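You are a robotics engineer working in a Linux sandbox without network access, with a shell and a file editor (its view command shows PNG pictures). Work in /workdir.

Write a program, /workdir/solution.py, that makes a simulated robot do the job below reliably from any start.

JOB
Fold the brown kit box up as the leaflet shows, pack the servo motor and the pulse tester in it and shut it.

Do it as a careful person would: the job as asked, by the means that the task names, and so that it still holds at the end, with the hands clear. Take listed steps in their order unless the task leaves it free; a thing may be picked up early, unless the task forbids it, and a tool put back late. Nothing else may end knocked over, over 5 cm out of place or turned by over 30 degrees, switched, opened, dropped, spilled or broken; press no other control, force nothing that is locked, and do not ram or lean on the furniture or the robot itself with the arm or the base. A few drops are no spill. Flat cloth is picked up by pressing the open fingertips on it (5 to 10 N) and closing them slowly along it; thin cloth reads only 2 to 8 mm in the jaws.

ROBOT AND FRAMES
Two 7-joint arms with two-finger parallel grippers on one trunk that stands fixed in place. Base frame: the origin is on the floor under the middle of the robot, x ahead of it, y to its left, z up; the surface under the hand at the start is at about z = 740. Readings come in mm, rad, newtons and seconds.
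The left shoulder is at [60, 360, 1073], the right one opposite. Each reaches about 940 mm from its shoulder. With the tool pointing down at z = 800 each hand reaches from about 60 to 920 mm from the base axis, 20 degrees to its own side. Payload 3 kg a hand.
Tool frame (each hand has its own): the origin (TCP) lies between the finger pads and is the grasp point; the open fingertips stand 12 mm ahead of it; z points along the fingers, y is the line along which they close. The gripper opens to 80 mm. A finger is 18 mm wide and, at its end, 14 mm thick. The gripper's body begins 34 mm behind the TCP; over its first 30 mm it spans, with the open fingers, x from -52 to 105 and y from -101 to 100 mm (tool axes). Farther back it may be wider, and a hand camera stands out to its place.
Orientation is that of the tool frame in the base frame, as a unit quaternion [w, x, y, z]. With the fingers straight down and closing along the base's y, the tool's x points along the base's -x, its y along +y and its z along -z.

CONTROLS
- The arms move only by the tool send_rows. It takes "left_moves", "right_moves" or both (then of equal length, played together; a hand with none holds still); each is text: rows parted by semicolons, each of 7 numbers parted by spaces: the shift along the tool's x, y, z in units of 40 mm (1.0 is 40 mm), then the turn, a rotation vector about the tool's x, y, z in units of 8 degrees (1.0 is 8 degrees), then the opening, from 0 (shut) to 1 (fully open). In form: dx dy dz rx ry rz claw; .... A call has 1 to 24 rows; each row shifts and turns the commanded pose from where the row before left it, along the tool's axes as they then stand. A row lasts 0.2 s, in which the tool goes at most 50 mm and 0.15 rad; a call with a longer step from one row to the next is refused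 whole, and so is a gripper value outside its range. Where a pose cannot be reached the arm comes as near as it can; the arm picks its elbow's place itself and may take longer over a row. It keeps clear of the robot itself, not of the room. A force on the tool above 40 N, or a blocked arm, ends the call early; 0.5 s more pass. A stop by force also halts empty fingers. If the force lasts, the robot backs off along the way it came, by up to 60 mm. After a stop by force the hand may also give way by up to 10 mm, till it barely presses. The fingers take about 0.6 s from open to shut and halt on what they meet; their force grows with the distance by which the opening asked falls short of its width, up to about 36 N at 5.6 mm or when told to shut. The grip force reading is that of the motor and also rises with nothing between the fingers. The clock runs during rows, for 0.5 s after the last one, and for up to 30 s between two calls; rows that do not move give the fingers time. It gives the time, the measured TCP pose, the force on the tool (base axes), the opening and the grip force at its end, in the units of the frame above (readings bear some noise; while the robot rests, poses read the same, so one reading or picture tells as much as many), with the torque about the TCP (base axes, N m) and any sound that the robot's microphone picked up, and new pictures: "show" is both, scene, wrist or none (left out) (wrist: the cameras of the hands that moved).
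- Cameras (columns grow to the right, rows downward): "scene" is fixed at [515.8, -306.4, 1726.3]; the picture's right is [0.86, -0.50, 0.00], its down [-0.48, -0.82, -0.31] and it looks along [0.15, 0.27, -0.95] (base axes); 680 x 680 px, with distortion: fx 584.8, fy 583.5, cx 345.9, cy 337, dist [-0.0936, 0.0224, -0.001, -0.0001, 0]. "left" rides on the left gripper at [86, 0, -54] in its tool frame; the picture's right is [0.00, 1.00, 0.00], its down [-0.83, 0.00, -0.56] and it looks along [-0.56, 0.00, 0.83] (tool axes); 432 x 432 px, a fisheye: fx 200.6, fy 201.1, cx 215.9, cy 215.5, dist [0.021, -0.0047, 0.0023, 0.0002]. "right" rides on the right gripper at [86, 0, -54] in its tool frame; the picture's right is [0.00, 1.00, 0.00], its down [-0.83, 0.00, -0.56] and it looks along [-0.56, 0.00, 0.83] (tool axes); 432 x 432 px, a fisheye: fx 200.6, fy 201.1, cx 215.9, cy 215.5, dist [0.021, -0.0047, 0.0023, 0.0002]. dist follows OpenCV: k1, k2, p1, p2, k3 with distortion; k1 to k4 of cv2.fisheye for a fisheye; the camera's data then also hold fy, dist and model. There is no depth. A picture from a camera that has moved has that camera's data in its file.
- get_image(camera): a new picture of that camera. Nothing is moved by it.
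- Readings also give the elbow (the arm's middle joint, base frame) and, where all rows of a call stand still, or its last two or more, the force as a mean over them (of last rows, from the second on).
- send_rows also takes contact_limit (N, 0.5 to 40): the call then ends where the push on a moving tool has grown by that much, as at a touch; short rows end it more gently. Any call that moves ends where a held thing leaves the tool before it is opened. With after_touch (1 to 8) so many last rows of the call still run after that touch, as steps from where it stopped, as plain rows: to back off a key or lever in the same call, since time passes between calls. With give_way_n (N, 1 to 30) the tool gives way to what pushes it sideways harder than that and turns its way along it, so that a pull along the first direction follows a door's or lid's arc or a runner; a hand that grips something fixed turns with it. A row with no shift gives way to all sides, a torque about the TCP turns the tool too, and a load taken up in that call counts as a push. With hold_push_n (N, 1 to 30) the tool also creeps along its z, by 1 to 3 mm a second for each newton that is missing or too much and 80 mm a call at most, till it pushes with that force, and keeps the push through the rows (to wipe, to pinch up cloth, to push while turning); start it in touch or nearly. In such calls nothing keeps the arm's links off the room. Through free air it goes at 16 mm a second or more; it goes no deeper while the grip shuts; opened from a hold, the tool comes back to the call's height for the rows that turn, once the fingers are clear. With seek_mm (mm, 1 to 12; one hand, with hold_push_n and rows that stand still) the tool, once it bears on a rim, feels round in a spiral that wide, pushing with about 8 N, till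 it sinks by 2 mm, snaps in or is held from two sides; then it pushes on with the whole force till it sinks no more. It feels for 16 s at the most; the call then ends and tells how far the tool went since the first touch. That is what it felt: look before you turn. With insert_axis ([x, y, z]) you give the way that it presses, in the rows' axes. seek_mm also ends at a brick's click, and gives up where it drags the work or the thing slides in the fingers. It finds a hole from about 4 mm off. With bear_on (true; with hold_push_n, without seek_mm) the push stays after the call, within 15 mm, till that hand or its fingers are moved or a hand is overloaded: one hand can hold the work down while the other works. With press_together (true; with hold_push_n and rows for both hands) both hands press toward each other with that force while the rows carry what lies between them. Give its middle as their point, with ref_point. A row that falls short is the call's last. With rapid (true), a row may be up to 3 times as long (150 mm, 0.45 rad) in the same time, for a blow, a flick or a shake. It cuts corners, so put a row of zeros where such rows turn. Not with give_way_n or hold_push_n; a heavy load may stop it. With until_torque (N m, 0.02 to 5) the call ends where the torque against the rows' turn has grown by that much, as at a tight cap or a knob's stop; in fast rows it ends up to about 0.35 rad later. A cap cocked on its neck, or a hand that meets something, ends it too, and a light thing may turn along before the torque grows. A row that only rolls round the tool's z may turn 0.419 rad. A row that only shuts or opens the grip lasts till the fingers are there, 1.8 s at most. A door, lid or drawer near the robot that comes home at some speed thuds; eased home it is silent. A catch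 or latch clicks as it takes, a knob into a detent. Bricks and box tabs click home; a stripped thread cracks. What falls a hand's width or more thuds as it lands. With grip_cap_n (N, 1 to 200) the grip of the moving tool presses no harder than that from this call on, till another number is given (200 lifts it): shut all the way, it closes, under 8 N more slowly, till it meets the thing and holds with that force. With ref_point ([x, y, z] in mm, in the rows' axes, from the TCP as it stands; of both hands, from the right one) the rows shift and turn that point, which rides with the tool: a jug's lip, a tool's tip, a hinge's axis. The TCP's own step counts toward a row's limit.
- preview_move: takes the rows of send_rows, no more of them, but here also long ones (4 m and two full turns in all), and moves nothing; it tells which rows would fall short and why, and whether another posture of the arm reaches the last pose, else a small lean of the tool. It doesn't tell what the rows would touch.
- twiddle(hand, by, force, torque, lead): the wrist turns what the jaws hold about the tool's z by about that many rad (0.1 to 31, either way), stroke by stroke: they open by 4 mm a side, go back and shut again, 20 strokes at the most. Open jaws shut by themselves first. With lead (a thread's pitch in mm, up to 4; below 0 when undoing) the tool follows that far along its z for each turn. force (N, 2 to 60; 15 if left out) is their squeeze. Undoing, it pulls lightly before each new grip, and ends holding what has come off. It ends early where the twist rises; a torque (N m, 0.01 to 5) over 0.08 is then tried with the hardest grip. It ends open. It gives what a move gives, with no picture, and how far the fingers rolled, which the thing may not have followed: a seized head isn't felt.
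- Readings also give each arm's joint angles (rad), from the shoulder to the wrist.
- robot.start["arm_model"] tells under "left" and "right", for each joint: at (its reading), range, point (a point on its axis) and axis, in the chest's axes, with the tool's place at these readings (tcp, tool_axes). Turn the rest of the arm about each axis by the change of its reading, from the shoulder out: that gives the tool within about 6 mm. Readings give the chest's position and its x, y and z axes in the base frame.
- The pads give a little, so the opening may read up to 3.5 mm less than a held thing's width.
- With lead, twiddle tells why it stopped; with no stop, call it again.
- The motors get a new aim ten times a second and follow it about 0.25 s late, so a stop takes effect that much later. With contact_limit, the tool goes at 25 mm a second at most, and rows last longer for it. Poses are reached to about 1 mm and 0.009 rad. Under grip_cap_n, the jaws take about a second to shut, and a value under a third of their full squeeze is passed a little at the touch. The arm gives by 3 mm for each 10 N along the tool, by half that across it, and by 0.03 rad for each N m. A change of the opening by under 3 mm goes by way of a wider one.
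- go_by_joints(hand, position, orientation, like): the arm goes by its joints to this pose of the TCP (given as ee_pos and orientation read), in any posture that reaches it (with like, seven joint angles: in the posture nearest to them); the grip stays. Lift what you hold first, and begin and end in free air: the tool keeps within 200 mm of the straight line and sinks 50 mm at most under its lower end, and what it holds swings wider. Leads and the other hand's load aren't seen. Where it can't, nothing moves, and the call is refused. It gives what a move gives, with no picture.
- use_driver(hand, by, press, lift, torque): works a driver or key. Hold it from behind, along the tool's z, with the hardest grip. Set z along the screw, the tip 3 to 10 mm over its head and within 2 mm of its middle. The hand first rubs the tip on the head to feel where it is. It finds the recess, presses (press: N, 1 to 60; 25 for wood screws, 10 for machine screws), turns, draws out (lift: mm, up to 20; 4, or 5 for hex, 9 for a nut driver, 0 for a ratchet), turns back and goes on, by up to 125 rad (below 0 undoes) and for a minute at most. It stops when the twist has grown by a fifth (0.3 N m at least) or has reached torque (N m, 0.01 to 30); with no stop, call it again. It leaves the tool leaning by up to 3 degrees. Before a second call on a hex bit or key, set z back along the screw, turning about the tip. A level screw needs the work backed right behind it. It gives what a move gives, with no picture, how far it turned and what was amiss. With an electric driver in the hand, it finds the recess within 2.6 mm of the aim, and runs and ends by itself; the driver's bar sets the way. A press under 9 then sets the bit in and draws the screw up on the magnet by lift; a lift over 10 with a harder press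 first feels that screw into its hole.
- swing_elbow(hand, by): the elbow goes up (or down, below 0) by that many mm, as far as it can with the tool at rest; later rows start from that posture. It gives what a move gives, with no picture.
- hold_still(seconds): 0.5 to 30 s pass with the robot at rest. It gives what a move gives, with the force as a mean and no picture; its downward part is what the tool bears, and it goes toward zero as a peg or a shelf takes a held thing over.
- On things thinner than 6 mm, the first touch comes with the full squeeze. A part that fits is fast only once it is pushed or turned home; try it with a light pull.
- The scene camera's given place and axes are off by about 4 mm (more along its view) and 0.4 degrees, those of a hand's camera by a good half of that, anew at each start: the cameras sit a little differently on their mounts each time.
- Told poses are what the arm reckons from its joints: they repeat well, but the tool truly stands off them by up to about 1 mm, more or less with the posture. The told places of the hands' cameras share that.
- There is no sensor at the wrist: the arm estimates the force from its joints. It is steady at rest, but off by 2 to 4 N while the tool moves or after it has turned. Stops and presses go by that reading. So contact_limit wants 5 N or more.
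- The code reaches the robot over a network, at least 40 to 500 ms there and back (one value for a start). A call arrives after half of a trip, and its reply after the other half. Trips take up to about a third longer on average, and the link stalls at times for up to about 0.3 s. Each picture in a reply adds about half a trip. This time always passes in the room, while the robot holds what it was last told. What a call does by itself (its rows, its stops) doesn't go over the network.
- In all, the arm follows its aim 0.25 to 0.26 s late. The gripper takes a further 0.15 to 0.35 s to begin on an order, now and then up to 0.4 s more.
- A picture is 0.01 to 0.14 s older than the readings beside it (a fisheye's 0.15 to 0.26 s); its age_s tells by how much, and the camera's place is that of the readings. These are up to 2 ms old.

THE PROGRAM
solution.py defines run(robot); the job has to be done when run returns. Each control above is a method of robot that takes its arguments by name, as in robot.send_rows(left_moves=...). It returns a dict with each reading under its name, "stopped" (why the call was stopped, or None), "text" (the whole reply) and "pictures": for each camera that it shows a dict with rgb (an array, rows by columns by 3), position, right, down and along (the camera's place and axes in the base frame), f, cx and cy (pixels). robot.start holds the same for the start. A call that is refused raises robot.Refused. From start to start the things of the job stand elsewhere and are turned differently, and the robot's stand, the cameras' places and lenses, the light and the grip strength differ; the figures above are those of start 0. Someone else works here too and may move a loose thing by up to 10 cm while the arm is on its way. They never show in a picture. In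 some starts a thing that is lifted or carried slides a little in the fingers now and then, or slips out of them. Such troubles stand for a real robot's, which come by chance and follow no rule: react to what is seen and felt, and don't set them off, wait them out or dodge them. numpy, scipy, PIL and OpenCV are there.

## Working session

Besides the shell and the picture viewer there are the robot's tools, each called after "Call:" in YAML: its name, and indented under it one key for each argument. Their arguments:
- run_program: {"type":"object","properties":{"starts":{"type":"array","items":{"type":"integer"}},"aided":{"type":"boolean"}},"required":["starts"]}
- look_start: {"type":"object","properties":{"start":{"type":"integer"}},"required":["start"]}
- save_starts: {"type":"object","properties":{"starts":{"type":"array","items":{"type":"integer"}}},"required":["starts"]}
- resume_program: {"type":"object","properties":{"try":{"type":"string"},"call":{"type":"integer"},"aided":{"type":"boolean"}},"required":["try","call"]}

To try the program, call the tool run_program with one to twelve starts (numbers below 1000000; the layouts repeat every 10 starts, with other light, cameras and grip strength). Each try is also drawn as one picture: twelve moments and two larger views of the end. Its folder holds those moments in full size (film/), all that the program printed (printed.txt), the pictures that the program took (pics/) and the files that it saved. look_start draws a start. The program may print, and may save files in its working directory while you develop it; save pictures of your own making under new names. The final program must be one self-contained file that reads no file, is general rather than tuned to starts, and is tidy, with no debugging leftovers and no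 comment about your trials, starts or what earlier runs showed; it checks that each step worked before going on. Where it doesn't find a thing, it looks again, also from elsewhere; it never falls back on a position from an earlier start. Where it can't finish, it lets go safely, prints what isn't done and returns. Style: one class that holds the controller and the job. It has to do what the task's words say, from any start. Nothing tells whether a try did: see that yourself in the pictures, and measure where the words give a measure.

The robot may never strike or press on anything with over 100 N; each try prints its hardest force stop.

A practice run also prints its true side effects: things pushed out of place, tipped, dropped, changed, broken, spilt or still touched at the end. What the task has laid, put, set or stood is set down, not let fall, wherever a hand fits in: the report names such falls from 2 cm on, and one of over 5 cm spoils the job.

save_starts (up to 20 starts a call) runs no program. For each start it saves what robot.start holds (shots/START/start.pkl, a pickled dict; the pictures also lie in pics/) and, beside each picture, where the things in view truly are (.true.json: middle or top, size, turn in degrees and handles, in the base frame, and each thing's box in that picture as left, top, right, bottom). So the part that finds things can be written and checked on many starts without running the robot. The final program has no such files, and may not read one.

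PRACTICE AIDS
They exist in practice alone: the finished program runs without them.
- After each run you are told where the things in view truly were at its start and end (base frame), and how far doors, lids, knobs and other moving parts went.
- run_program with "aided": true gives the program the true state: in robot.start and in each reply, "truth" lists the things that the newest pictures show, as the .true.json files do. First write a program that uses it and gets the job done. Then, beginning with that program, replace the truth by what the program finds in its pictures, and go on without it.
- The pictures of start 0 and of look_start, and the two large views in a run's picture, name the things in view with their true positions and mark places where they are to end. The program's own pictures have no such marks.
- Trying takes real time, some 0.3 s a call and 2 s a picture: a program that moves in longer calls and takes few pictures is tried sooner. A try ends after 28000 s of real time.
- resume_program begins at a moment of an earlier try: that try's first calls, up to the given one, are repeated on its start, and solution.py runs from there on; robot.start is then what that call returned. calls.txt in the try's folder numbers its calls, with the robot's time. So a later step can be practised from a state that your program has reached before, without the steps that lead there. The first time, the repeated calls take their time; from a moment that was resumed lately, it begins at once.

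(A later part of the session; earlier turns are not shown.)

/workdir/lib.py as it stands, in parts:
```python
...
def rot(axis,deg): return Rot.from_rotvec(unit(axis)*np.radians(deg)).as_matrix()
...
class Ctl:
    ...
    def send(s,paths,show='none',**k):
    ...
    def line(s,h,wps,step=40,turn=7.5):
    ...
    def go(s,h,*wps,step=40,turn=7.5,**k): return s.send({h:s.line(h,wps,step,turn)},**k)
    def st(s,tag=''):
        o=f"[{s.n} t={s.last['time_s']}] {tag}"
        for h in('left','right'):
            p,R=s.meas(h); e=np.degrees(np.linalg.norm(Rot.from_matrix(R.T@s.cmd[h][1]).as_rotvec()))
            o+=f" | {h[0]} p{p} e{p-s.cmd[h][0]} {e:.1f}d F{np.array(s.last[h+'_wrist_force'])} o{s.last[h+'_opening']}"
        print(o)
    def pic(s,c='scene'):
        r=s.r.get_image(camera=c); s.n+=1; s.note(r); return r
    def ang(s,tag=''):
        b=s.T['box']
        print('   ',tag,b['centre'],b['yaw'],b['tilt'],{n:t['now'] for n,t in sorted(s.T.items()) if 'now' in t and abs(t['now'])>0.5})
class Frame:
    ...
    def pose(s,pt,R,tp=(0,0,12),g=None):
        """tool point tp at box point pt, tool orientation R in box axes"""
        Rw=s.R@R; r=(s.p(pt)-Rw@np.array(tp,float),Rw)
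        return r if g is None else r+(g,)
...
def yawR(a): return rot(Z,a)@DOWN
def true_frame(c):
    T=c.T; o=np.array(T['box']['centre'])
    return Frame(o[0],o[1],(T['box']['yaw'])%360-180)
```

Call:
run_program:
  starts: [0]
  aided: true

```text
start 0: the program ran to its end; ended at 77 s after 21 calls; force stops 0; side effects: kit box is still touched; picture: runs/003_start0/film.png
truly, at the start (base frame, mm): brown kit box middle [680.0, -113.0, 741.0], turned 177.0 degrees; servo motor middle [675.0, 140.0, 750.0], turned 103.0 degrees; brown kit box inside top [680.0, -115.0, 743.0], turned 177.0 degrees; pulse tester middle [881.0, 118.0, 750.0], turned -160.0 degrees; brown kit box right back ear middle [569.0, -218.0, 741.0], turned to 0.0 degrees (shut 90.0, open 0.0); brown kit box right lid wing middle [574.0, -328.0, 741.0], turned to 0.0 degrees (shut 90.0, open 0.0); brown kit box lid middle [670.0, -329.0, 741.0], turned to 0.0 degrees (shut 90.0, open 0.0); brown kit box back wall middle [675.0, -224.0, 741.0], turned to -0.0 degrees (shut 90.0, open 0.0); brown kit box right side middle [574.0, -108.0, 741.0], turned to 0.0 degrees (shut 90.0, open 0.0); brown kit box lid flap middle [666.0, -430.0, 741.0], turned to 0.0 degrees (shut 90.0, open 0.0); brown kit box left lid wing middle [765.0, -336.0, 741.0], turned to 0.0 degrees (shut 90.0, open 0.0); brown kit box left back ear middle [780.0, -228.0, 741.0], turned to 0.0 degrees (shut 90.0, open 0.0); clogged carbon filter middle [660.0, 310.0, 754.0], turned -99.0 degrees; brown kit box right front ear middle [579.0, 4.0, 741.0], turned to -0.0 degrees (shut 90.0, open 0.0); brown kit box left side middle [785.0, -118.0, 741.0], turned to 0.0 degrees (shut 90.0, open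 0.0); brown kit box front wall middle [685.0, -2.0, 741.0], turned to -0.0 degrees (shut 90.0, open 0.0)
truly, at the end (base frame, mm): brown kit box middle [681.0, -113.0, 741.0], turned 178.0 degrees; servo motor middle [675.0, 140.0, 750.0], turned 103.0 degrees; brown kit box inside top [681.0, -115.0, 743.0], turned 178.0 degrees; pulse tester middle [881.0, 118.0, 750.0], turned -160.0 degrees; brown kit box front wall middle [685.0, -3.0, 741.0], turned to 0.0 degrees (shut 90.0, open 0.0); brown kit box right back ear middle [571.0, -219.0, 742.0], turned to -0.0 degrees (shut 90.0, open 0.0); brown kit box right side middle [575.0, -109.0, 742.0], turned to 0.0 degrees (shut 90.0, open 0.0); brown kit box wall top middle [686.0, 25.0, 742.0], turned to -0.0 degrees (shut 90.0, open 0.0); brown kit box left front ear middle [791.0, -5.0, 741.0], turned to 0.0 degrees (shut 90.0, open 0.0); brown kit box inner wall middle [687.0, 52.0, 742.0], turned to -0.0 degrees (shut 90.0, open 0.0); brown kit box back wall middle [677.0, -224.0, 741.0], turned to 0.0 degrees (shut 90.0, open 0.0); brown kit box left side middle [786.0, -117.0, 741.0], turned to 0.0 degrees (shut 90.0, open 0.0); brown kit box right front ear middle [580.0, 3.0, 742.0], turned to 0.0 degrees (shut 90.0, open 0.0); brown kit box right lid wing middle [577.0, -329.0, 742.0], turned to 0.0 degrees (shut 90.0, open 0.0); brown kit box lid middle [673.0, -329.0, 741.0], turned to -0.0 degrees (shut 90.0, open 0.0); brown kit box left back ear middle [782.0, -228.0, 742.0], turned to 0.0 degrees (shut 90.0, open 0.0)
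truly, parts that move: brown kit box right back ear turns from 90 (shut) to 0 (open) degrees: 0 at the start, 0 to 0 on the way, -0 at the end; brown kit box right lid wing turns from 90 (shut) to 0 (open) degrees: 0 at the start, 0 to 0 on the way, 0 at the end; brown kit box lid turns from 90 (shut) to 0 (open) degrees: 0 at the start, 0 to 0 on the way, -0 at the end; brown kit box back wall turns from 90 (shut) to 0 (open) degrees: -0 at the start, -0 to -0 on the way, 0 at the end; brown kit box right side turns from 90 (shut) to 0 (open) degrees: 0 at the start, 0 to 0 on the way, 0 at the end; brown kit box lid flap turns from 90 (shut) to 0 (open) degrees: 0 at the start, 0 to 0 on the way, 0 at the end; brown kit box left lid wing turns from 90 (shut) to 0 (open) degrees: 0 at the start, 0 to 0 on the way, 0 at the end; brown kit box left back ear turns from 90 (shut) to 0 (open) degrees: 0 at the start, 0 to 0 on the way, 0 at the end
.9  765.2] e[0.  0.8 0.4] 0.2d F[ 2.2 -1.8 -2.2] o79.9
     [681.0, -113.0, 741.0] 178.0 0 {}
[8 t=15.8] 20 | l p[703.8 -44.3 755.4] e[ 0.5 -0.3  4.4] 0.3d F[0.2 4.3 6.9] o0.0 | r p[ 590.4 -168.7  772.6] e[-0.   0.1 -0.1] 0.2d F[ 2.5 -2.5 -0.4] o79.9
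     [681.0, -113.0, 741.0] 178.0 0 {}
[9 t=17.8] 35 | l p[703.9 -44.4 755.4] e[ 0.6 -0.4  4.4] 0.2d F[-0.1  4.   6.8] o0.0 | r p[ 596.1 -168.8  783.9] e[0.  0.3 0.3] 0.2d F[ 2.6 -2.  -1.2] o79.9
     [681.0, -113.0, 741.0] 178.0 0 {}
[10 t=20.2] 60 | l p[703.9 -44.4 755.4] e[ 0.6 -0.4  4.4] 0.4d F[-0.2  3.8  6.8] o0.0 | r p[ 615.  -169.4  791.3] e[0.5 0.6 0. ] 0.2d F[ 2.5 -1.2  0.6] o79.9
     [681.0, -113.0, 741.0] 178.0 0 {}
[11 t=22.4] rel | l p[703.9 -44.4 755.4] e[ 0.6 -0.4  4.4] 0.4d F[0.1 3.6 6.9] o0.0 | r p[ 597.4 -168.3  770.4] e[0.4 0.9 0.1] 0.2d F[ 3.1 -2.3  1. ] o79.9
     [681.0, -113.0, 741.0] 178.0 0 {}
[12 t=25.9] 90 | l p[703.9 -44.4 755.4] e[ 0.6 -0.4  4.4] 0.4d F[0.2 3.1 7.4] o0.0 | r p[ 634.6 -170.1  796.3] e[ 0.1  0.8 -0.3] 0.2d F[ 2.1 -1.3 -1.1] o79.9
     [681.0, -113.0, 741.0] 178.0 0 {}
[13 t=28.6] rel | l p[703.9 -44.4 755.4] e[ 0.6 -0.4  4.4] 0.3d F[-0.5  3.2  8. ] o0.0 | r p[ 597.2 -169.   770.5] e[0.2 0.2 0.2] 0.2d F[ 2.8 -2.8  0.7] o79.9
     [681.0, -113.0, 741.0] 178.0 0 {}
[14 t=33.0] 110 | l p[704.  -44.4 755.4] e[ 0.7 -0.4  4.4] 0.4d F[-0.6  2.5  6.9] o0.0 | r p[ 648.2 -171.4  794.2] e[ 0.   0.2 -0. ] 0.2d F[ 0.6 -1.7  0. ] o79.9
     [681.0, -113.0, 741.0] 178.0 0 {}
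[15 t=36.1] rel | l p[704.  -44.4 755.4] e[ 0.7 -0.4  4.4] 0.4d F[0.4 2.3 6.6] o0.0 | r p[ 597.8 -169.1  770.6] e[0.8 0.1 0.3] 0.2d F[ 2.9 -3.  -0.7] o79.9
     [681.0, -113.0, 741.0] 178.0 0 {}
[16 t=41.4] 130 | l p[704.  -44.4 755.4] e[ 0.7 -0.4  4.4] 0.4d F[0.6 2.9 6.4] o0.0 | r p[ 660.4 -171.8  786.9] e[ 0.2  0.3 -0.4] 0.2d F[ 2.5 -2.7  0.2] o79.9
     [681.0, -113.0, 741.0] 178.0 0 {}
[17 t=44.9] rel | l p[704.1 -44.4 755.4] e[ 0.8 -0.4  4.4] 0.3d F[0.7 2.4 6.1] o0.0 | r p[ 596.9 -168.5  770.1] e[-0.1  0.7 -0.2] 0.2d F[ 1.8 -2.1 -0.1] o79.9
     [681.0, -113.0, 741.0] 178.0 0 {}
[18 t=50.8] 150 | l p[704.1 -44.5 755.4] e[ 0.8 -0.5  4.4] 0.4d F[0.8 2.8 6. ] o0.0 | r p[ 669.8 -172.7  776.9] e[ 0.7 -0.1  0.3] 0.4d F[ 3.1 -1.5  0.8] o79.9
     [681.0, -113.0, 741.0] 178.0 0 {}
[19 t=54.8] rel | l p[704.1 -44.5 755.4] e[ 0.8 -0.5  4.4] 0.3d F[0.7 3.1 6.7] o0.0 | r p[ 597.  -168.9  770.3] e[ 0.   0.3 -0. ] 0.2d F[ 2.2 -1.8 -0.7] o79.9
     [681.0, -113.0, 741.0] 178.0 0 {}
     [681.0, -113.0, 741.0] 178.0 0 {}
```

```bash
cd /workdir; head -9 runs/003_start0/printed.txt; ls runs/003_start0/pics | head -20; cat > sheet.py <<'E'
import sys, cv2, numpy as np, glob, os
# sheet.py run cols size pattern...
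run=sorted(glob.glob(f'/workdir/runs/{int(sys.argv[1]):03d}_*'))[0]; cols=int(sys.argv[2]); size=int(sys.argv[3])
fs=[]
for p in sys.argv[4:]: fs+=sorted(glob.glob(f'{run}/{p}.png' if '/' in p else f'{run}/pics/{p}.png'))
ims=[]
for f in fs:
    im=cv2.imread(f); im=cv2.resize(im,(size,size),interpolation=cv2.INTER_AREA if size<im.shape[0] else cv2.INTER_CUBIC)
    cv2.putText(im,os.path.basename(f)[:-4],(3,16),0,0.55,(0,255,255),1); ims.append(im)
while len(ims)%cols: ims.append(np.zeros_like(ims[0]))
cv2.imwrite('/workdir/v/s.png',np.vstack([np.hstack(ims[i:i+cols]) for i in range(0,len(ims),cols)]))
E
python3 sheet.py 3 2 600 007_right 008_right
```

```text
[1 t=4.0]  | l p[702.6 -44.3 764.5] e[-0.7 -0.3  0.5] 0.2d F[0.5 4.3 0.4] o0.0 | r p[ 580.8 -167.7  767.3] e[-0.3  0.7 -0.1] 0.2d F[ 2.5 -3.1 -0.1] o79.9
[2 t=6.0] press | l p[703.3 -43.9 755.3] e[0.  0.1 4.3] 0.2d F[-2.4  5.4  7.8] o0.0 | r p[ 580.7 -167.9  767.6] e[-0.4  0.5  0.2] 0.2d F[ 2.4 -1.7 -0.6] o79.9
[3 t=7.7] down | l p[703.4 -43.9 755.3] e[0.1 0.1 4.3] 0.2d F[-2.2  5.4  8. ] o0.0 | r p[ 581.7 -168.   756.9] e[0.6 0.4 0.3] 0.2d F[ 2.4 -1.2  0.7] o79.9
[4 t=9.6] -131 | l p[703.4 -44.  755.3] e[0.1 0.  4.3] 0.2d F[-1.9  5.1  8.2] o0.0 | r p[ 585.5 -168.3  756.6] e[ 0.4  0.3 -0. ] 0.2d F[ 1.3 -1.9  0.8] o79.9
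[5 t=10.9] -129.5 | l p[703.5 -44.  755.3] e[0.2 0.  4.3] 0.2d F[-1.5  5.1  7.9] o0.0 | r p[ 587.1 -167.7  756.7] e[0.5 1.  0.1] 0.2d F[ 1.6 -1.8  1.6] o79.9
[6 t=12.2] -128.5 | l p[703.6 -44.1 755.3] e[ 0.3 -0.1  4.3] 0.3d F[-1.1  4.4  7.3] o0.0 | r p[ 587.5 -168.2  756.7] e[-0.1  0.5  0.1] 0.2d F[ 1.  -1.4  0.2] o79.9
[7 t=13.9] 10 | l p[703.8 -44.3 755.4] e[ 0.5 -0.3  4.4] 0.3d F[0.3 3.9 6.6] o0.0 | r p[ 588.3 -167.9  765.2] e[0.  0.8 0.4] 0.2d F[ 2.2 -1.8 -2.2] o79.9
     [681.0, -113.0, 741.0] 178.0 0 {}
[8 t=15.8] 20 | l p[703.8 -44.3 755.4] e[ 0.5 -0.3  4.4] 0.3d F[0.2 4.3 6.9] o0.0 | r p[ 590.4 -168.7  772.6] e[-0.   0.1 -0.1] 0.2d F[ 2.5 -2.5 -0.4] o79.9
000_left.json
000_left.png
000_right.json
000_right.png
000_scene.json
000_scene.png
009_right.json
009_right.png
010_right.json
010_right.png
011_right.json
011_right.png
013_right.json
013_right.png
014_right.json
014_right.png
015_right.json
015_right.png
017_right.json
017_right.pngTraceback (most recent call last):
  File "/workdir/sheet.py", line 11, in <module>
    cv2.imwrite('/workdir/v/s.png',np.vstack([np.hstack(ims[i:i+cols]) for i in range(0,len(ims),cols)]))
                                   ~~~~~~~~~^^^^^^^^^^^^^^^^^^^^^^^^^^^^^^^^^^^^^^^^^^^^^^^^^^^^^^^^^^^^
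    return _nx.concatenate(arrs, 0, dtype=dtype, casting=casting)
           ~~~~~~~~~~~~~~~^^^^^^^^^^^^^^^^^^^^^^^^^^^^^^^^^^^^^^^
ValueError: need at least one array to concatenate
```

View /workdir/v/s.png

```text
The path /workdir/v/s.png does not exist. Please provide a valid path.
```

```bash
cd /workdir; cat >> lib.py <<'E'
def quiet():
    import sys
    sys.stdout=open('log.txt','w',buffering=1)
E
cat > solution.py <<'E'
import sys
sys.path.insert(0,'/workdir')
from lib import *
def run(robot):
    quiet()
    c=Ctl(robot); B=Frame(680,-113,-2.7)
    RL=yawR(-90); RR=rot(Y,-5)@yawR(90)   # right: tool y = -u
    tp=(0,40,12)
    c.send({'left':c.line('left',[B.pose((20,70,120),RL,g=1),B.pose((20,70,12),RL)]),
            'right':c.line('right',[B.pose((-135,-55,120),RR,tp,1),B.pose((-135,-55,12),RR,tp)])}); c.st()
    c.go('left',B.pose((20,70,-7),RL),step=3); c.st('press')
    c.go('right',B.pose((-135,-55,0.5),RR,tp),step=3); c.st('down')
    for u in(-129.5,-128.5,-127.5):
        c.go('right',B.pose((u,-55,0.5),RR,tp),step=1); c.st(u)
    def arc(a,r,dz=0):
        a=np.radians(a); return B.pose((-81.5-r*np.cos(a),-55,0.5+dz+r*np.sin(a)),RR,tp)
    for a0,a1 in((0,5),(5,10),(10,20),(20,35)):
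        c.go('right',*[arc(a,45.5) for a in np.linspace(a0,a1,5)[1:]],show='wrist'); c.st(a1); c.ang()
    if c.T['right side']['now']<5: return
    for top in(60,90,110,130,150):
        c.go('right',*[arc(a,40) for a in np.arange(35,top+1,5)],show='wrist'); c.st(top); c.ang()
        c.go('right',*[arc(a,40) for a in np.arange(top,14,-10)],show='wrist'); c.st('rel'); c.ang()
    robot.hold_still(seconds=20); c.pic('right'); c.ang()
E
```

```text
(no output)
```

Call:
run_program:
  starts: [0]
  aided: true

```text
start 0: the program ran to its end; ended at 22 s after 10 calls; force stops 0; side effects: kit box is still touched; picture: runs/004_start0/film.png
truly, at the start (base frame, mm): brown kit box middle [680.0, -113.0, 741.0], turned 177.0 degrees; servo motor middle [675.0, 140.0, 750.0], turned 103.0 degrees; brown kit box inside top [680.0, -115.0, 743.0], turned 177.0 degrees; pulse tester middle [881.0, 118.0, 750.0], turned -160.0 degrees; brown kit box right back ear middle [569.0, -218.0, 741.0], turned to 0.0 degrees (shut 90.0, open 0.0); brown kit box right lid wing middle [574.0, -328.0, 741.0], turned to 0.0 degrees (shut 90.0, open 0.0); brown kit box lid middle [670.0, -329.0, 741.0], turned to 0.0 degrees (shut 90.0, open 0.0); brown kit box back wall middle [675.0, -224.0, 741.0], turned to -0.0 degrees (shut 90.0, open 0.0); brown kit box right side middle [574.0, -108.0, 741.0], turned to 0.0 degrees (shut 90.0, open 0.0); brown kit box lid flap middle [666.0, -430.0, 741.0], turned to 0.0 degrees (shut 90.0, open 0.0); brown kit box left lid wing middle [765.0, -336.0, 741.0], turned to 0.0 degrees (shut 90.0, open 0.0); brown kit box left back ear middle [780.0, -228.0, 741.0], turned to 0.0 degrees (shut 90.0, open 0.0);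 clogged carbon filter middle [660.0, 310.0, 754.0], turned -99.0 degrees; brown kit box right front ear middle [579.0, 4.0, 741.0], turned to -0.0 degrees (shut 90.0, open 0.0); brown kit box left side middle [785.0, -118.0, 741.0], turned to 0.0 degrees (shut 90.0, open 0.0); brown kit box front wall middle [685.0, -2.0, 741.0], turned to -0.0 degrees (shut 90.0, open 0.0)
truly, at the end (base frame, mm): brown kit box middle [681.0, -113.0, 741.0], turned 178.0 degrees; servo motor middle [675.0, 140.0, 750.0], turned 103.0 degrees; brown kit box inside top [681.0, -115.0, 743.0], turned 178.0 degrees; pulse tester middle [881.0, 118.0, 750.0], turned -160.0 degrees; brown kit box front wall middle [685.0, -3.0, 741.0], turned to 0.0 degrees (shut 90.0, open 0.0); brown kit box right side middle [575.0, -109.0, 742.0], turned to 1.3 degrees (shut 90.0, open 0.0); brown kit box wall top middle [686.0, 25.0, 742.0], turned to -0.0 degrees (shut 90.0, open 0.0); brown kit box right back ear middle [571.0, -219.0, 742.0], turned to -0.0 degrees (shut 90.0, open 0.0); brown kit box left front ear middle [791.0, -5.0, 742.0], turned to 0.0 degrees (shut 90.0, open 0.0); brown kit box inner wall middle [688.0, 52.0, 742.0], turned to -0.0 degrees (shut 90.0, open 0.0); brown kit box back wall middle [676.0, -224.0, 741.0], turned to 0.0 degrees (shut 90.0, open 0.0); brown kit box left side middle [786.0, -118.0, 741.0], turned to 0.0 degrees (shut 90.0, open 0.0); brown kit box right front ear middle [580.0, 3.0, 742.0], turned to 0.0 degrees (shut 90.0, open 0.0); brown kit box right lid wing middle [577.0, -329.0, 742.0], turned to -0.0 degrees (shut 90.0, open 0.0); brown kit box lid middle [672.0, -330.0, 741.0], turned to -0.0 degrees (shut 90.0, open 0.0); brown kit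 box left back ear middle [782.0, -228.0, 742.0], turned to 0.0 degrees (shut 90.0, open 0.0)
truly, parts that move: brown kit box right back ear turns from 90 (shut) to 0 (open) degrees: 0 at the start, 0 to 0 on the way, -0 at the end; brown kit box right lid wing turns from 90 (shut) to 0 (open) degrees: 0 at the start, 0 to 0 on the way, -0 at the end; brown kit box lid turns from 90 (shut) to 0 (open) degrees: 0 at the start, 0 to 0 on the way, -0 at the end; brown kit box back wall turns from 90 (shut) to 0 (open) degrees: -0 at the start, -0 to -0 on the way, 0 at the end; brown kit box right side turns from 90 (shut) to 0 (open) degrees: 0 at the start, 0 to 1.6 on the way, 1.3 at the end; brown kit box lid flap turns from 90 (shut) to 0 (open) degrees: 0 at the start, 0 to 0 on the way, 0 at the end; brown kit box left lid wing turns from 90 (shut) to 0 (open) degrees: 0 at the start, 0 to 0 on the way, 0 at the end; brown kit box left back ear turns from 90 (shut) to 0 (open) degrees: 0 at the start, 0 to 0 on the way, 0 at the end
```

```bash
cd /workdir; cat runs/004*/log.txt
```

```text
[1 t=4.2]  | l p[702.3 -44.  764.3] e[-1.   0.   0.3] 0.2d F[0.9 3.4 0.3] o79.9 | r p[ 581.4 -163.2  767.7] e[0.1 0.2 0.3] 0.1d F[ 2.5 -2.4 -0.7] o79.9
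[2 t=6.5] press | l p[703.4 -44.1 755.2] e[ 0.1 -0.1 10.2] 0.2d F[-8.7  9.  18.7] o79.9 | r p[ 581.1 -163.1  768.2] e[-0.2  0.3  0.8] 0.1d F[ 2.3 -1.7 -0.8] o79.9
[3 t=9.0] down | l p[703.5 -44.2 755.2] e[ 0.2 -0.2 10.2] 0.2d F[-7.1  8.4 17.5] o79.9 | r p[ 580.9 -163.2  756.1] e[-0.4  0.2  0.2] 0.1d F[ 1.5 -1.1  0.6] o79.9
[4 t=11.2] -129.5 | l p[703.7 -44.3 755.2] e[ 0.4 -0.3 10.2] 0.2d F[-6.8  8.3 17.8] o79.9 | r p[ 586.8 -163.2  756.4] e[-0.   0.5  0.5] 0.1d F[ 1.4 -1.8  2.4] o79.9
[5 t=12.3] -128.5 | l p[703.7 -44.3 755.2] e[ 0.4 -0.3 10.2] 0.2d F[-6.6  8.  17.6] o79.9 | r p[ 586.8 -163.2  756.4] e[-1.   0.5  0.5] 0.1d F[ 0.9 -0.9  1.7] o79.9
[6 t=13.4] -127.5 | l p[703.8 -44.3 755.3] e[ 0.5 -0.3 10.3] 0.2d F[-4.   6.7 16.9] o79.9 | r p[ 587.6 -163.4  756.2] e[-1.2  0.4  0.3] 0.3d F[-1.5 -1.6  2.7] o79.9
[7 t=15.1] 5 | l p[704.1 -44.5 755.6] e[ 0.8 -0.5 10.6] 0.3d F[-3.2  6.4 16.6] o79.9 | r p[ 588.3 -163.8  757.7] e[-1.2 -0.  -2.2] 0.1d F[-1.4 -1.6 -1.1] o79.9
     [681.0, -113.0, 741.0] 178.0 0 {'right side': 1.6}
[8 t=17.1] 10 | l p[704.3 -44.5 755.6] e[ 1.  -0.5 10.6] 0.4d F[-2.8  6.4 16.7] o79.9 | r p[ 590.6 -163.8  762.9] e[ 0.6  0.  -0.9] 0.1d F[ 3.1 -3.7 -1.8] o79.9
     [681.0, -113.0, 741.0] 178.0 0 {'right side': 1.3}
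[9 t=19.1] 20 | l p[704.3 -44.6 755.6] e[ 1.  -0.6 10.6] 0.3d F[-2.7  6.1 16.4] o79.9 | r p[ 592.1 -163.6  771. ] e[ 0.1  0.3 -0.5] 0.1d F[ 1.7 -2.3 -0.9] o79.9
     [681.0, -113.0, 741.0] 178.0 0 {'right side': 1.3}
[10 t=21.2] 35 | l p[704.3 -44.6 755.6] e[ 1.  -0.6 10.6] 0.3d F[-2.6  5.8 16.6] o79.9 | r p[ 597.6 -163.8  781.9] e[ 0.1  0.4 -0.1] 0.1d F[ 2.3 -3.  -1.9] o79.9
     [681.0, -113.0, 741.0] 178.0 0 {'right side': 1.3}
```

```bash
cd /workdir; cat > solution.py <<'E'
import sys
sys.path.insert(0,'/workdir')
from lib import *
def run(robot):
    quiet()
    c=Ctl(robot); B=Frame(680,-113,-2.7)
    RL=yawR(-90); RR=rot(Y,-5)@yawR(90)   # right: tool y = -u
    tp=(0,40,12); V=-45
    c.send({'left':c.line('left',[B.pose((0,70,120),RL,g=1),B.pose((0,70,12),RL)]),
            'right':c.line('right',[B.pose((-135,V,120),RR,tp,1),B.pose((-135,V,12),RR,tp)])}); c.st()
    c.go('left',B.pose((0,70,-11),RL),step=3); c.st('press')
    c.go('right',B.pose((-135,V,0),RR,tp),step=3); c.st('down'); c.pic('right'); c.ang()
    for u in(-128,-126,-124):
        c.go('right',B.pose((u,V,0),RR,tp),step=1); c.st(u)
    def arc(a,r,dz=0):
        a=np.radians(a); return B.pose((-81.5-r*np.cos(a),V,dz+r*np.sin(a)),RR,tp)
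    for a0,a1 in((0,5),(5,10),(10,20),(20,35)):
        c.go('right',*[arc(a,42) for a in np.linspace(a0,a1,5)[1:]],show='wrist'); c.st(a1); c.ang()
    if c.T['right side']['now']<5: return
    for top in(60,90,110,130,150):
        c.go('right',*[arc(a,38) for a in np.arange(35,top+1,5)],show='wrist'); c.st(top); c.ang()
        c.go('right',*[arc(a,38) for a in np.arange(top,14,-10)],show='wrist'); c.st('rel'); c.ang()
    robot.hold_still(seconds=20); c.pic('right'); c.ang()
E
```

```text
(no output)
```

Call:
run_program:
  starts: [0]
  aided: true

```text
start 0: the program ran to its end; ended at 23 s after 11 calls; force stops 0; side effects: kit box is still touched; picture: runs/005_start0/film.png
truly, at the start (base frame, mm): brown kit box middle [680.0, -113.0, 741.0], turned 177.0 degrees; servo motor middle [675.0, 140.0, 750.0], turned 103.0 degrees; brown kit box inside top [680.0, -115.0, 743.0], turned 177.0 degrees; pulse tester middle [881.0, 118.0, 750.0], turned -160.0 degrees; brown kit box right back ear middle [569.0, -218.0, 741.0], turned to 0.0 degrees (shut 90.0, open 0.0); brown kit box right lid wing middle [574.0, -328.0, 741.0], turned to 0.0 degrees (shut 90.0, open 0.0); brown kit box lid middle [670.0, -329.0, 741.0], turned to 0.0 degrees (shut 90.0, open 0.0); brown kit box back wall middle [675.0, -224.0, 741.0], turned to -0.0 degrees (shut 90.0, open 0.0); brown kit box right side middle [574.0, -108.0, 741.0], turned to 0.0 degrees (shut 90.0, open 0.0); brown kit box lid flap middle [666.0, -430.0, 741.0], turned to 0.0 degrees (shut 90.0, open 0.0); brown kit box left lid wing middle [765.0, -336.0, 741.0], turned to 0.0 degrees (shut 90.0, open 0.0); brown kit box left back ear middle [780.0, -228.0, 741.0],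 turned to 0.0 degrees (shut 90.0, open 0.0); clogged carbon filter middle [660.0, 310.0, 754.0], turned -99.0 degrees; brown kit box right front ear middle [579.0, 4.0, 741.0], turned to -0.0 degrees (shut 90.0, open 0.0); brown kit box left side middle [785.0, -118.0, 741.0], turned to 0.0 degrees (shut 90.0, open 0.0); brown kit box front wall middle [685.0, -2.0, 741.0], turned to -0.0 degrees (shut 90.0, open 0.0)
truly, at the end (base frame, mm): brown kit box middle [683.0, -113.0, 741.0], turned 178.0 degrees; servo motor middle [675.0, 140.0, 750.0], turned 103.0 degrees; brown kit box inside top [683.0, -115.0, 743.0], turned 178.0 degrees; pulse tester middle [881.0, 118.0, 750.0], turned -160.0 degrees; brown kit box front wall middle [686.0, -3.0, 742.0], turned to 0.1 degrees (shut 90.0, open 0.0); brown kit box right side middle [577.0, -110.0, 742.0], turned to 0.7 degrees (shut 90.0, open 0.0); brown kit box wall top middle [687.0, 25.0, 742.0], turned to -0.0 degrees (shut 90.0, open 0.0); brown kit box right back ear middle [574.0, -220.0, 742.0], turned to 0.0 degrees (shut 90.0, open 0.0); brown kit box inner wall middle [688.0, 52.0, 742.0], turned to -0.0 degrees (shut 90.0, open 0.0); brown kit box back wall middle [679.0, -224.0, 741.0], turned to 0.0 degrees (shut 90.0, open 0.0); brown kit box left front ear middle [792.0, -4.0, 742.0], turned to 0.0 degrees (shut 90.0, open 0.0); brown kit box right front ear middle [581.0, 2.0, 742.0], turned to 0.0 degrees (shut 90.0, open 0.0); brown kit box left side middle [788.0, -117.0, 742.0], turned to 0.0 degrees (shut 90.0, open 0.0); brown kit box right lid wing middle [580.0, -330.0, 742.0], turned to 0.0 degrees (shut 90.0, open 0.0); brown kit box lid middle [676.0, -330.0, 742.0], turned to -0.0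 degrees (shut 90.0, open 0.0); brown kit box left back ear middle [785.0, -227.0, 742.0], turned to 0.0 degrees (shut 90.0, open 0.0)
truly, parts that move: brown kit box right back ear turns from 90 (shut) to 0 (open) degrees: 0 at the start, 0 to 0 on the way, 0 at the end; brown kit box right lid wing turns from 90 (shut) to 0 (open) degrees: 0 at the start, 0 to 0 on the way, 0 at the end; brown kit box lid turns from 90 (shut) to 0 (open) degrees: 0 at the start, 0 to 0 on the way, -0 at the end; brown kit box back wall turns from 90 (shut) to 0 (open) degrees: -0 at the start, -0 to -0 on the way, 0 at the end; brown kit box right side turns from 90 (shut) to 0 (open) degrees: 0 at the start, 0 to 4.2 on the way, 0.7 at the end; brown kit box lid flap turns from 90 (shut) to 0 (open) degrees: 0 at the start, 0 to 0 on the way, 0 at the end; brown kit box left lid wing turns from 90 (shut) to 0 (open) degrees: 0 at the start, 0 to 0 on the way, 0 at the end; brown kit box left back ear turns from 90 (shut) to 0 (open) degrees: 0 at the start, 0 to 0 on the way, 0 at the end
```

```bash
cd /workdir; cat runs/005*/log.txt
```

```text
[1 t=4.0]  | l p[683.5 -43.3 764.4] e[ 0.2 -0.2  0.4] 0.1d F[0.5 4.3 0.4] o79.9 | r p[ 582.1 -152.8  767.7] e[0.3 0.6 0.3] 0.3d F[ 2.6 -2.9 -0.5] o79.9
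[2 t=6.6] press | l p[683.6 -43.  755.1] e[ 0.3  0.1 14.1] 0.2d F[-10.   11.6  27.2] o79.9 | r p[ 581.5 -153.1  768.2] e[-0.3  0.3  0.8] 0.3d F[ 2.7 -2.2 -1.2] o79.9
[3 t=9.1] down | l p[683.7 -43.1 755.1] e[ 0.4 -0.  14.1] 0.2d F[-9.1 11.2 27.3] o79.9 | r p[ 582.1 -153.8  756. ] e[ 0.3 -0.4  0.6] 0.3d F[ 1.3 -1.7  0. ] o79.9
     [680.0, -113.0, 741.0] 177.0 0 {}
[5 t=12.0] -128 | l p[684.1 -43.3 755.1] e[ 0.8 -0.2 14.1] 0.3d F[-7.  10.1 25.6] o79.9 | r p[ 588.  -153.8  756.1] e[-0.8 -0.1  0.7] 0.5d F[-1.7 -2.3  2.3] o79.9
[6 t=13.6] -126 | l p[684.  -43.3 755.2] e[ 0.7 -0.2 14.2] 0.3d F[-6.7  9.8 25.5] o79.9 | r p[ 588.2 -153.7  755.8] e[-2.6  0.1  0.4] 0.9d F[-6.1 -1.5  6.2] o79.9
[7 t=14.9] -124 | l p[684.1 -43.3 755.2] e[ 0.8 -0.2 14.2] 0.3d F[-6.1  9.4 25.1] o79.9 | r p[ 588.8 -153.7  755.7] e[-4.   0.2  0.3] 1.2d F[-11.   -2.4   5.8] o79.9
[8 t=16.7] 5 | l p[685.1 -43.7 755.3] e[ 1.8 -0.6 14.3] 0.3d F[-4.1  8.7 24.6] o79.9 | r p[ 590.5 -154.7  756.8] e[-2.9 -0.7 -2.3] 0.7d F[-5.8 -4.1 -1.4] o79.9
     [682.0, -113.0, 741.0] 178.0 0 {'right side': 0.8}
[9 t=18.6] 10 | l p[685.5 -43.8 755.3] e[ 2.2 -0.7 14.3] 0.5d F[-3.   7.6 23.8] o79.9 | r p[ 591.4 -154.9  759.6] e[-2.5 -0.9 -3.1] 0.8d F[-6.1 -4.5 -1.9] o79.9
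     [683.0, -113.0, 741.0] 178.0 0 {'right side': 4.2}
[10 t=20.5] 20 | l p[685.7 -43.9 755.2] e[ 2.4 -0.8 14.2] 0.6d F[-2.8  7.2 23.5] o79.9 | r p[ 596.  -154.5  768.9] e[ 0.2 -0.4 -0.9] 0.3d F[ 3.5 -1.1 -0.9] o79.9
     [683.0, -113.0, 741.0] 178.0 0 {'right side': 0.7}
[11 t=22.5] 35 | l p[685.7 -43.9 755.2] e[ 2.4 -0.8 14.2] 0.5d F[-2.6  7.  23. ] o79.9 | r p[ 600.7 -154.2  779. ] e[-0.2  0.1 -0.5] 0.3d F[ 1.8 -1.2 -0.6] o79.9
     [683.0, -113.0, 741.0] 178.0 0 {'right side': 0.7}
```

```bash
cd /workdir; cat > solution.py <<'E'
import sys
sys.path.insert(0,'/workdir')
from lib import *
def run(robot):
    quiet()
    c=Ctl(robot); B=Frame(680,-113,-2.7)
    RL=yawR(-90); RR=rot(Y,-25)@yawR(90)   # right: tool y = -u
    tp=(0,40,12); V=-55
    c.send({'left':c.line('left',[B.pose((0,70,120),RL,g=1),B.pose((0,70,12),RL)]),
            'right':c.line('right',[B.pose((-200,V,160),RR,tp,1)])}); c.st()
    c.go('left',B.pose((0,70,-2),RL),step=3); c.st('press')
    B=Frame(620,-113,-2.7)
    c.go('left',B.pose((0,70,-2),RL),step=5); c.st('drag'); c.pic('right'); c.ang()
    B=true_frame(c)
    c.go('right',B.pose((-150,V,20),RR,tp),B.pose((-145,V,-15),RR,tp),B.pose((-124,V,-15),RR,tp),step=15,show='wrist'); c.st('down'); c.ang()
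    def arc(a,r):
        a=np.radians(a); return B.pose((-81.5-r*np.cos(a),V,1.5+r*np.sin(a)),RR,tp)
    a0=-15
    for top in(5,10,20,35,60,90,110,130,150):
        r=40 if top<40 else 36
        c.go('right',*[arc(a,r) for a in np.arange(a0,top+1,5)]); c.st(top); c.ang()
        a0=-15 if top<40 else 10
        c.go('right',*[arc(a,r) for a in np.arange(top,a0-1,-5 if top<40 else -10)]); c.st('rel'); c.ang()
    robot.hold_still(seconds=20); c.pic('right'); c.ang()
E
```

```text
(no output)
```

Call:
run_program:
  starts: [0]
  aided: true

```text
start 0: the program ran to its end; ended at 99 s after 27 calls; force stops 0; side effects: kit box is still touched; kit box right side is still touched; picture: runs/006_start0/film.png
truly, at the start (base frame, mm): brown kit box middle [680.0, -113.0, 741.0], turned 177.0 degrees; servo motor middle [675.0, 140.0, 750.0], turned 103.0 degrees; brown kit box inside top [680.0, -115.0, 743.0], turned 177.0 degrees; pulse tester middle [881.0, 118.0, 750.0], turned -160.0 degrees; brown kit box right back ear middle [569.0, -218.0, 741.0], turned to 0.0 degrees (shut 90.0, open 0.0); brown kit box right lid wing middle [574.0, -328.0, 741.0], turned to 0.0 degrees (shut 90.0, open 0.0); brown kit box lid middle [670.0, -329.0, 741.0], turned to 0.0 degrees (shut 90.0, open 0.0); brown kit box back wall middle [675.0, -224.0, 741.0], turned to -0.0 degrees (shut 90.0, open 0.0); brown kit box right side middle [574.0, -108.0, 741.0], turned to 0.0 degrees (shut 90.0, open 0.0); brown kit box lid flap middle [666.0, -430.0, 741.0], turned to 0.0 degrees (shut 90.0, open 0.0); brown kit box left lid wing middle [765.0, -336.0, 741.0], turned to 0.0 degrees (shut 90.0, open 0.0); brown kit box left back ear middle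 [780.0, -228.0, 741.0], turned to 0.0 degrees (shut 90.0, open 0.0); clogged carbon filter middle [660.0, 310.0, 754.0], turned -99.0 degrees; brown kit box right front ear middle [579.0, 4.0, 741.0], turned to -0.0 degrees (shut 90.0, open 0.0); brown kit box left side middle [785.0, -118.0, 741.0], turned to 0.0 degrees (shut 90.0, open 0.0); brown kit box front wall middle [685.0, -2.0, 741.0], turned to -0.0 degrees (shut 90.0, open 0.0)
truly, at the end (base frame, mm): brown kit box middle [672.0, -109.0, 741.0], turned -179.0 degrees; servo motor middle [675.0, 140.0, 750.0], turned 103.0 degrees; brown kit box inside top [672.0, -110.0, 743.0], turned -179.0 degrees; pulse tester middle [881.0, 118.0, 750.0], turned -160.0 degrees; brown kit box front wall middle [669.0, 2.0, 742.0], turned to 0.2 degrees (shut 90.0, open 0.0); brown kit box right side middle [566.0, -111.0, 741.0], turned to -0.0 degrees (shut 90.0, open 0.0); brown kit box right back ear middle [569.0, -221.0, 742.0], turned to 1.3 degrees (shut 90.0, open 0.0); brown kit box right front ear middle [564.0, 1.0, 742.0], turned to 0.3 degrees (shut 90.0, open 0.0); brown kit box wall top middle [669.0, 29.0, 742.0], turned to -0.0 degrees (shut 90.0, open 0.0); brown kit box inner wall middle [668.0, 56.0, 742.0], turned to -0.0 degrees (shut 90.0, open 0.0); brown kit box back wall middle [675.0, -219.0, 742.0], turned to 0.0 degrees (shut 90.0, open 0.0); brown kit box left front ear middle [775.0, 6.0, 742.0], turned to 0.2 degrees (shut 90.0, open 0.0); brown kit box left side middle [778.0, -106.0, 742.0], turned to 0.0 degrees (shut 90.0, open 0.0); brown kit box right lid wing middle [581.0, -330.0, 742.0], turned to 0.0 degrees (shut 90.0, open 0.0); brown kit box lid middle [677.0, -325.0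, 742.0], turned to -0.0 degrees (shut 90.0, open 0.0); brown kit box left back ear middle [780.0, -217.0, 742.0], turned to 0.0 degrees (shut 90.0, open 0.0)
truly, parts that move: brown kit box right back ear turns from 90 (shut) to 0 (open) degrees: 0 at the start, 0 to 1.3 on the way, 1.3 at the end; brown kit box right lid wing turns from 90 (shut) to 0 (open) degrees: 0 at the start, 0 to 0 on the way, 0 at the end; brown kit box lid turns from 90 (shut) to 0 (open) degrees: 0 at the start, -0.1 to 0 on the way, -0 at the end; brown kit box back wall turns from 90 (shut) to 0 (open) degrees: -0 at the start, -0.1 to 0.1 on the way, 0 at the end; brown kit box right side turns from 90 (shut) to 0 (open) degrees: 0 at the start, -0.2 to 0.2 on the way, -0 at the end; brown kit box lid flap turns from 90 (shut) to 0 (open) degrees: 0 at the start, 0 to 0 on the way, 0 at the end; brown kit box left lid wing turns from 90 (shut) to 0 (open) degrees: 0 at the start, 0 to 0 on the way, 0 at the end; brown kit box left back ear turns from 90 (shut) to 0 (open) degrees: 0 at the start, 0 to 0 on the way, 0 at the end
```

```bash
cd /workdir; cat runs/006*/log.txt
```

```text
[1 t=4.0]  | l p[683.4 -43.6 764.8] e[ 0.1 -0.5  0.8] 0.2d F[0.5 4.3 0.3] o79.9 | r p[ 508.2 -159.2  927.9] e[-0.6  0.8  0.1] 0.4d F[ 3.2 -2.6 -1.2] o79.9
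[2 t=6.0] press | l p[683.2 -43.1 755.2] e[-0.1 -0.   5.2] 0.2d F[-2.1  5.8 10.6] o79.9 | r p[ 508.1 -159.3  928. ] e[-0.7  0.7  0.2] 0.3d F[ 2.5 -1.5 -1.7] o79.9
[3 t=9.3] drag | l p[626.6 -42.8 755.5] e[3.3 0.3 5.5] 0.2d F[6.4 3.  8.3] o79.2 | r p[ 508.3 -159.3  927.9] e[-0.5  0.7  0.1] 0.3d F[ 2.  -1.4 -0.9] o79.9
     [670.0, -111.0, 741.0] 179.0 0 {}
[5 t=13.9] down | l p[626.3 -42.8 755.4] e[3.  0.3 5.4] 0.2d F[6.7 3.5 8. ] o79.2 | r p[ 571.2 -164.1  752.9] e[-5.   0.3  0.1] 0.8d F[-9.3 -3.3  0.9] o79.9
     [670.0, -111.0, 742.0] 179.0 0 {}
[6 t=16.0] 5 | l p[626.2 -42.9 755.4] e[2.9 0.2 5.4] 0.2d F[5.6 4.4 9.6] o79.2 | r p[ 571.1 -164.   764.3] e[-7.8  0.4 -8.5] 1.1d F[-14.4  -2.7 -16.8] o80.1
     [670.0, -111.0, 741.0] 179.0 0 {}
[7 t=18.0] rel | l p[626.1 -42.9 755.5] e[2.8 0.2 5.5] 0.2d F[7.4 3.4 7.4] o79.2 | r p[ 572.  -164.   763.1] e[-8.1  0.4  4.2] 2.0d F[-18.6  -4.8  18.1] o79.9
     [670.0, -111.0, 742.0] 179.0 0 {}
[8 t=20.2] 10 | l p[626.1 -42.9 755.6] e[2.8 0.2 5.6] 0.2d F[ 4.1  4.6 15.8] o79.5 | r p[ 571.8 -164.   768.5] e[-7.5  0.4 -7.7] 0.9d F[-8.6 -3.2 -6.3] o79.9
     [670.0, -111.0, 742.0] 180.0 0 {}
[9 t=22.4] rel | l p[625.7 -43.  755.3] e[2.4 0.1 5.3] 0.1d F[5.5 3.  7.4] o79.7 | r p[ 579.6 -164.   771.1] e[-0.5  0.4 12.2] 1.2d F[ 0.5 -3.1 30.5] o78.5
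     [672.0, -109.0, 741.0] -179.0 0 {'right back ear': 0.6}
[10 t=24.9] 20 | l p[625.7 -43.  755.3] e[2.4 0.1 5.3] 0.2d F[4.1 3.4 9.1] o79.7 | r p[ 581.1 -164.4  783.6] e[-0.   0.1  0.6] 0.1d F[ 2.3 -1.8 -2.7] o79.9
     [672.0, -109.0, 741.0] -179.0 0 {'right back ear': 0.9}
[11 t=27.5] rel | l p[625.7 -43.  755.3] e[2.4 0.1 5.3] 0.1d F[5.6 2.6 7.7] o79.7 | r p[ 579.6 -163.9  770.9] e[-0.5  0.5 12. ] 1.3d F[-1.2 -5.6 31.9] o78.7
     [672.0, -109.0, 741.0] -179.0 0 {'right back ear': 1.1}
[12 t=30.6] 35 | l p[625.7 -43.  755.3] e[2.4 0.1 5.3] 0.2d F[3.2 3.  8.8] o79.7 | r p[ 585.5 -164.   793.3] e[-0.5  0.5  1.1] 0.1d F[ 1.9 -2.2 -1.4] o79.9
     [672.0, -109.0, 741.0] -179.0 0 {'right back ear': 1.3}
[13 t=33.9] rel | l p[625.6 -43.  755.3] e[2.3 0.1 5.3] 0.1d F[4.9 2.1 7.3] o79.7 | r p[ 579.4 -164.1  770.9] e[-0.7  0.3 12. ] 1.3d F[-1.9 -5.8 30.9] o78.7
     [672.0, -109.0, 741.0] -179.0 0 {'right back ear': 1.3}
[14 t=38.0] 60 | l p[625.6 -43.  755.3] e[2.3 0.1 5.3] 0.2d F[3.5 3.3 8.7] o79.7 | r p[ 601.1 -164.4  801.2] e[0.4 0.4 0.7] 0.1d F[ 2.3 -1.6 -1.4] o79.9
     [672.0, -109.0, 741.0] -179.0 0 {'right back ear': 1.3}
[15 t=40.1] rel | l p[625.6 -43.  755.3] e[2.3 0.1 5.3] 0.2d F[3.4 3.5 9.2] o79.7 | r p[ 583.5 -164.4  776.4] e[0.2 0.1 0.9] 0.1d F[ 1.1 -2.3 -1. ] o79.9
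     [672.0, -109.0, 741.0] -179.0 0 {'right back ear': 1.3}
[16 t=44.5] 90 | l p[625.6 -43.  755.3] e[2.3 0.1 5.3] 0.2d F[3.6 3.2 8.5] o79.7 | r p[ 618.7 -164.6  805.2] e[-0.   0.5 -0.1] 0.1d F[ 1.6 -1.7 -0.9] o79.9
     [672.0, -109.0, 741.0] -179.0 0 {'right back ear': 1.3}
[17 t=47.2] rel | l p[625.6 -43.  755.3] e[2.3 0.1 5.3] 0.2d F[2.5 3.7 9.5] o79.7 | r p[ 583.3 -163.9  776.6] e[0.  0.6 1.1] 0.2d F[ 2.1 -1.8 -0.9] o79.9
     [672.0, -109.0, 741.0] -179.0 0 {'right back ear': 1.3}
[18 t=52.4] 110 | l p[625.5 -43.1 755.3] e[ 2.2 -0.   5.3] 0.2d F[3.5 3.5 9.1] o79.7 | r p[ 630.9 -165.1  803.2] e[-0.1  0.2  0.1] 0.1d F[ 0.9 -2.7  0.7] o79.9
     [672.0, -109.0, 741.0] -179.0 0 {'right back ear': 1.3}
[19 t=55.5] rel | l p[625.5 -43.1 755.3] e[ 2.2 -0.   5.3] 0.2d F[3.5 3.7 9.9] o79.7 | r p[ 583.4 -164.2  776.1] e[0.1 0.3 0.6] 0.1d F[ 3.4 -2.  -0.1] o79.9
     [672.0, -109.0, 741.0] -179.0 0 {'right back ear': 1.3}
[21 t=62.5] 130 | l p[625.5 -43.1 755.3] e[ 2.2 -0.   5.3] 0.2d F[ 3.2  4.1 10.3] o79.7 | r p[ 640.9 -165.2  796.9] e[-1.   0.3  0. ] 0.1d F[ 2.7 -2.7 -0.1] o79.9
     [672.0, -109.0, 741.0] -179.0 0 {'right back ear': 1.3}
[22 t=66.0] rel | l p[625.5 -43.1 755.3] e[ 2.2 -0.   5.3] 0.2d F[ 2.9  4.3 10.9] o79.7 | r p[ 583.  -163.9  776.1] e[-0.3  0.6  0.6] 0.1d F[ 3.4 -2.2 -0.1] o79.9
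     [672.0, -109.0, 741.0] -179.0 0 {'right back ear': 1.3}
[24 t=73.7] 150 | l p[625.4 -43.2 755.3] e[ 2.1 -0.1  5.3] 0.2d F[3.5 4.2 9.4] o79.7 | r p[ 649.3 -165.   787.5] e[-0.6  0.7  0.2] 0.1d F[ 2.  -2.5 -0.6] o79.9
     [672.0, -109.0, 741.0] -179.0 0 {'right back ear': 1.3}
[25 t=77.7] rel | l p[625.4 -43.2 755.3] e[ 2.1 -0.1  5.3] 0.2d F[ 2.9  3.9 10.2] o79.8 | r p[ 583.  -163.5  775.7] e[-0.3  1.   0.2] 0.1d F[ 3.  -2.3  0. ] o79.9
     [672.0, -109.0, 741.0] -179.0 0 {'right back ear': 1.3}
     [672.0, -109.0, 741.0] -179.0 0 {'right back ear': 1.3}
```

```bash
cd /workdir; cat > solution.py <<'E'
import sys
sys.path.insert(0,'/workdir')
from lib import *
def run(robot):
    quiet()
    c=Ctl(robot); B=Frame(680,-113,-2.7)
    RL=yawR(-90); RR=rot(Y,-2.7)@yawR(90)   # right: tool y = -u
    tp=(0,40,12); V=-45
    c.send({'left':c.line('left',[B.pose((0,70,120),RL,g=1),B.pose((0,70,12),RL)]),
            'right':c.line('right',[B.pose((-135,V,120),RR,tp,1),B.pose((-135,V,12),RR,tp)])}); c.st()
    c.go('left',B.pose((0,70,-11),RL),step=5); c.st('press')
    c.go('right',B.pose((-133,V,-1),RR,tp),step=4); c.st('down')
    c.go('right',B.pose((-125,V,-1),RR,tp),step=2); c.st('in')
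    def arc(a,r,dz=0):
        a=np.radians(a); return B.pose((-81.5-r*np.cos(a),V,dz+r*np.sin(a)),RR,tp)
    for a in(2,5,8,11,14,18,24,30):
        c.go('right',arc(a,43.5),step=1.5); c.st(a); c.ang()
        if a>10 and c.T['right side']['now']<2: return
    for top in(30,60,90,110,130,150):
        c.go('right',*[arc(a,38) for a in np.arange(30,top+1,10)]); c.st(top); c.ang()
        c.go('right',*[arc(a,38) for a in np.arange(top,9,-20)]); c.st('rel'); c.ang()
    robot.hold_still(seconds=5); c.pic('right'); c.ang()
E
```

```text
(no output)
```

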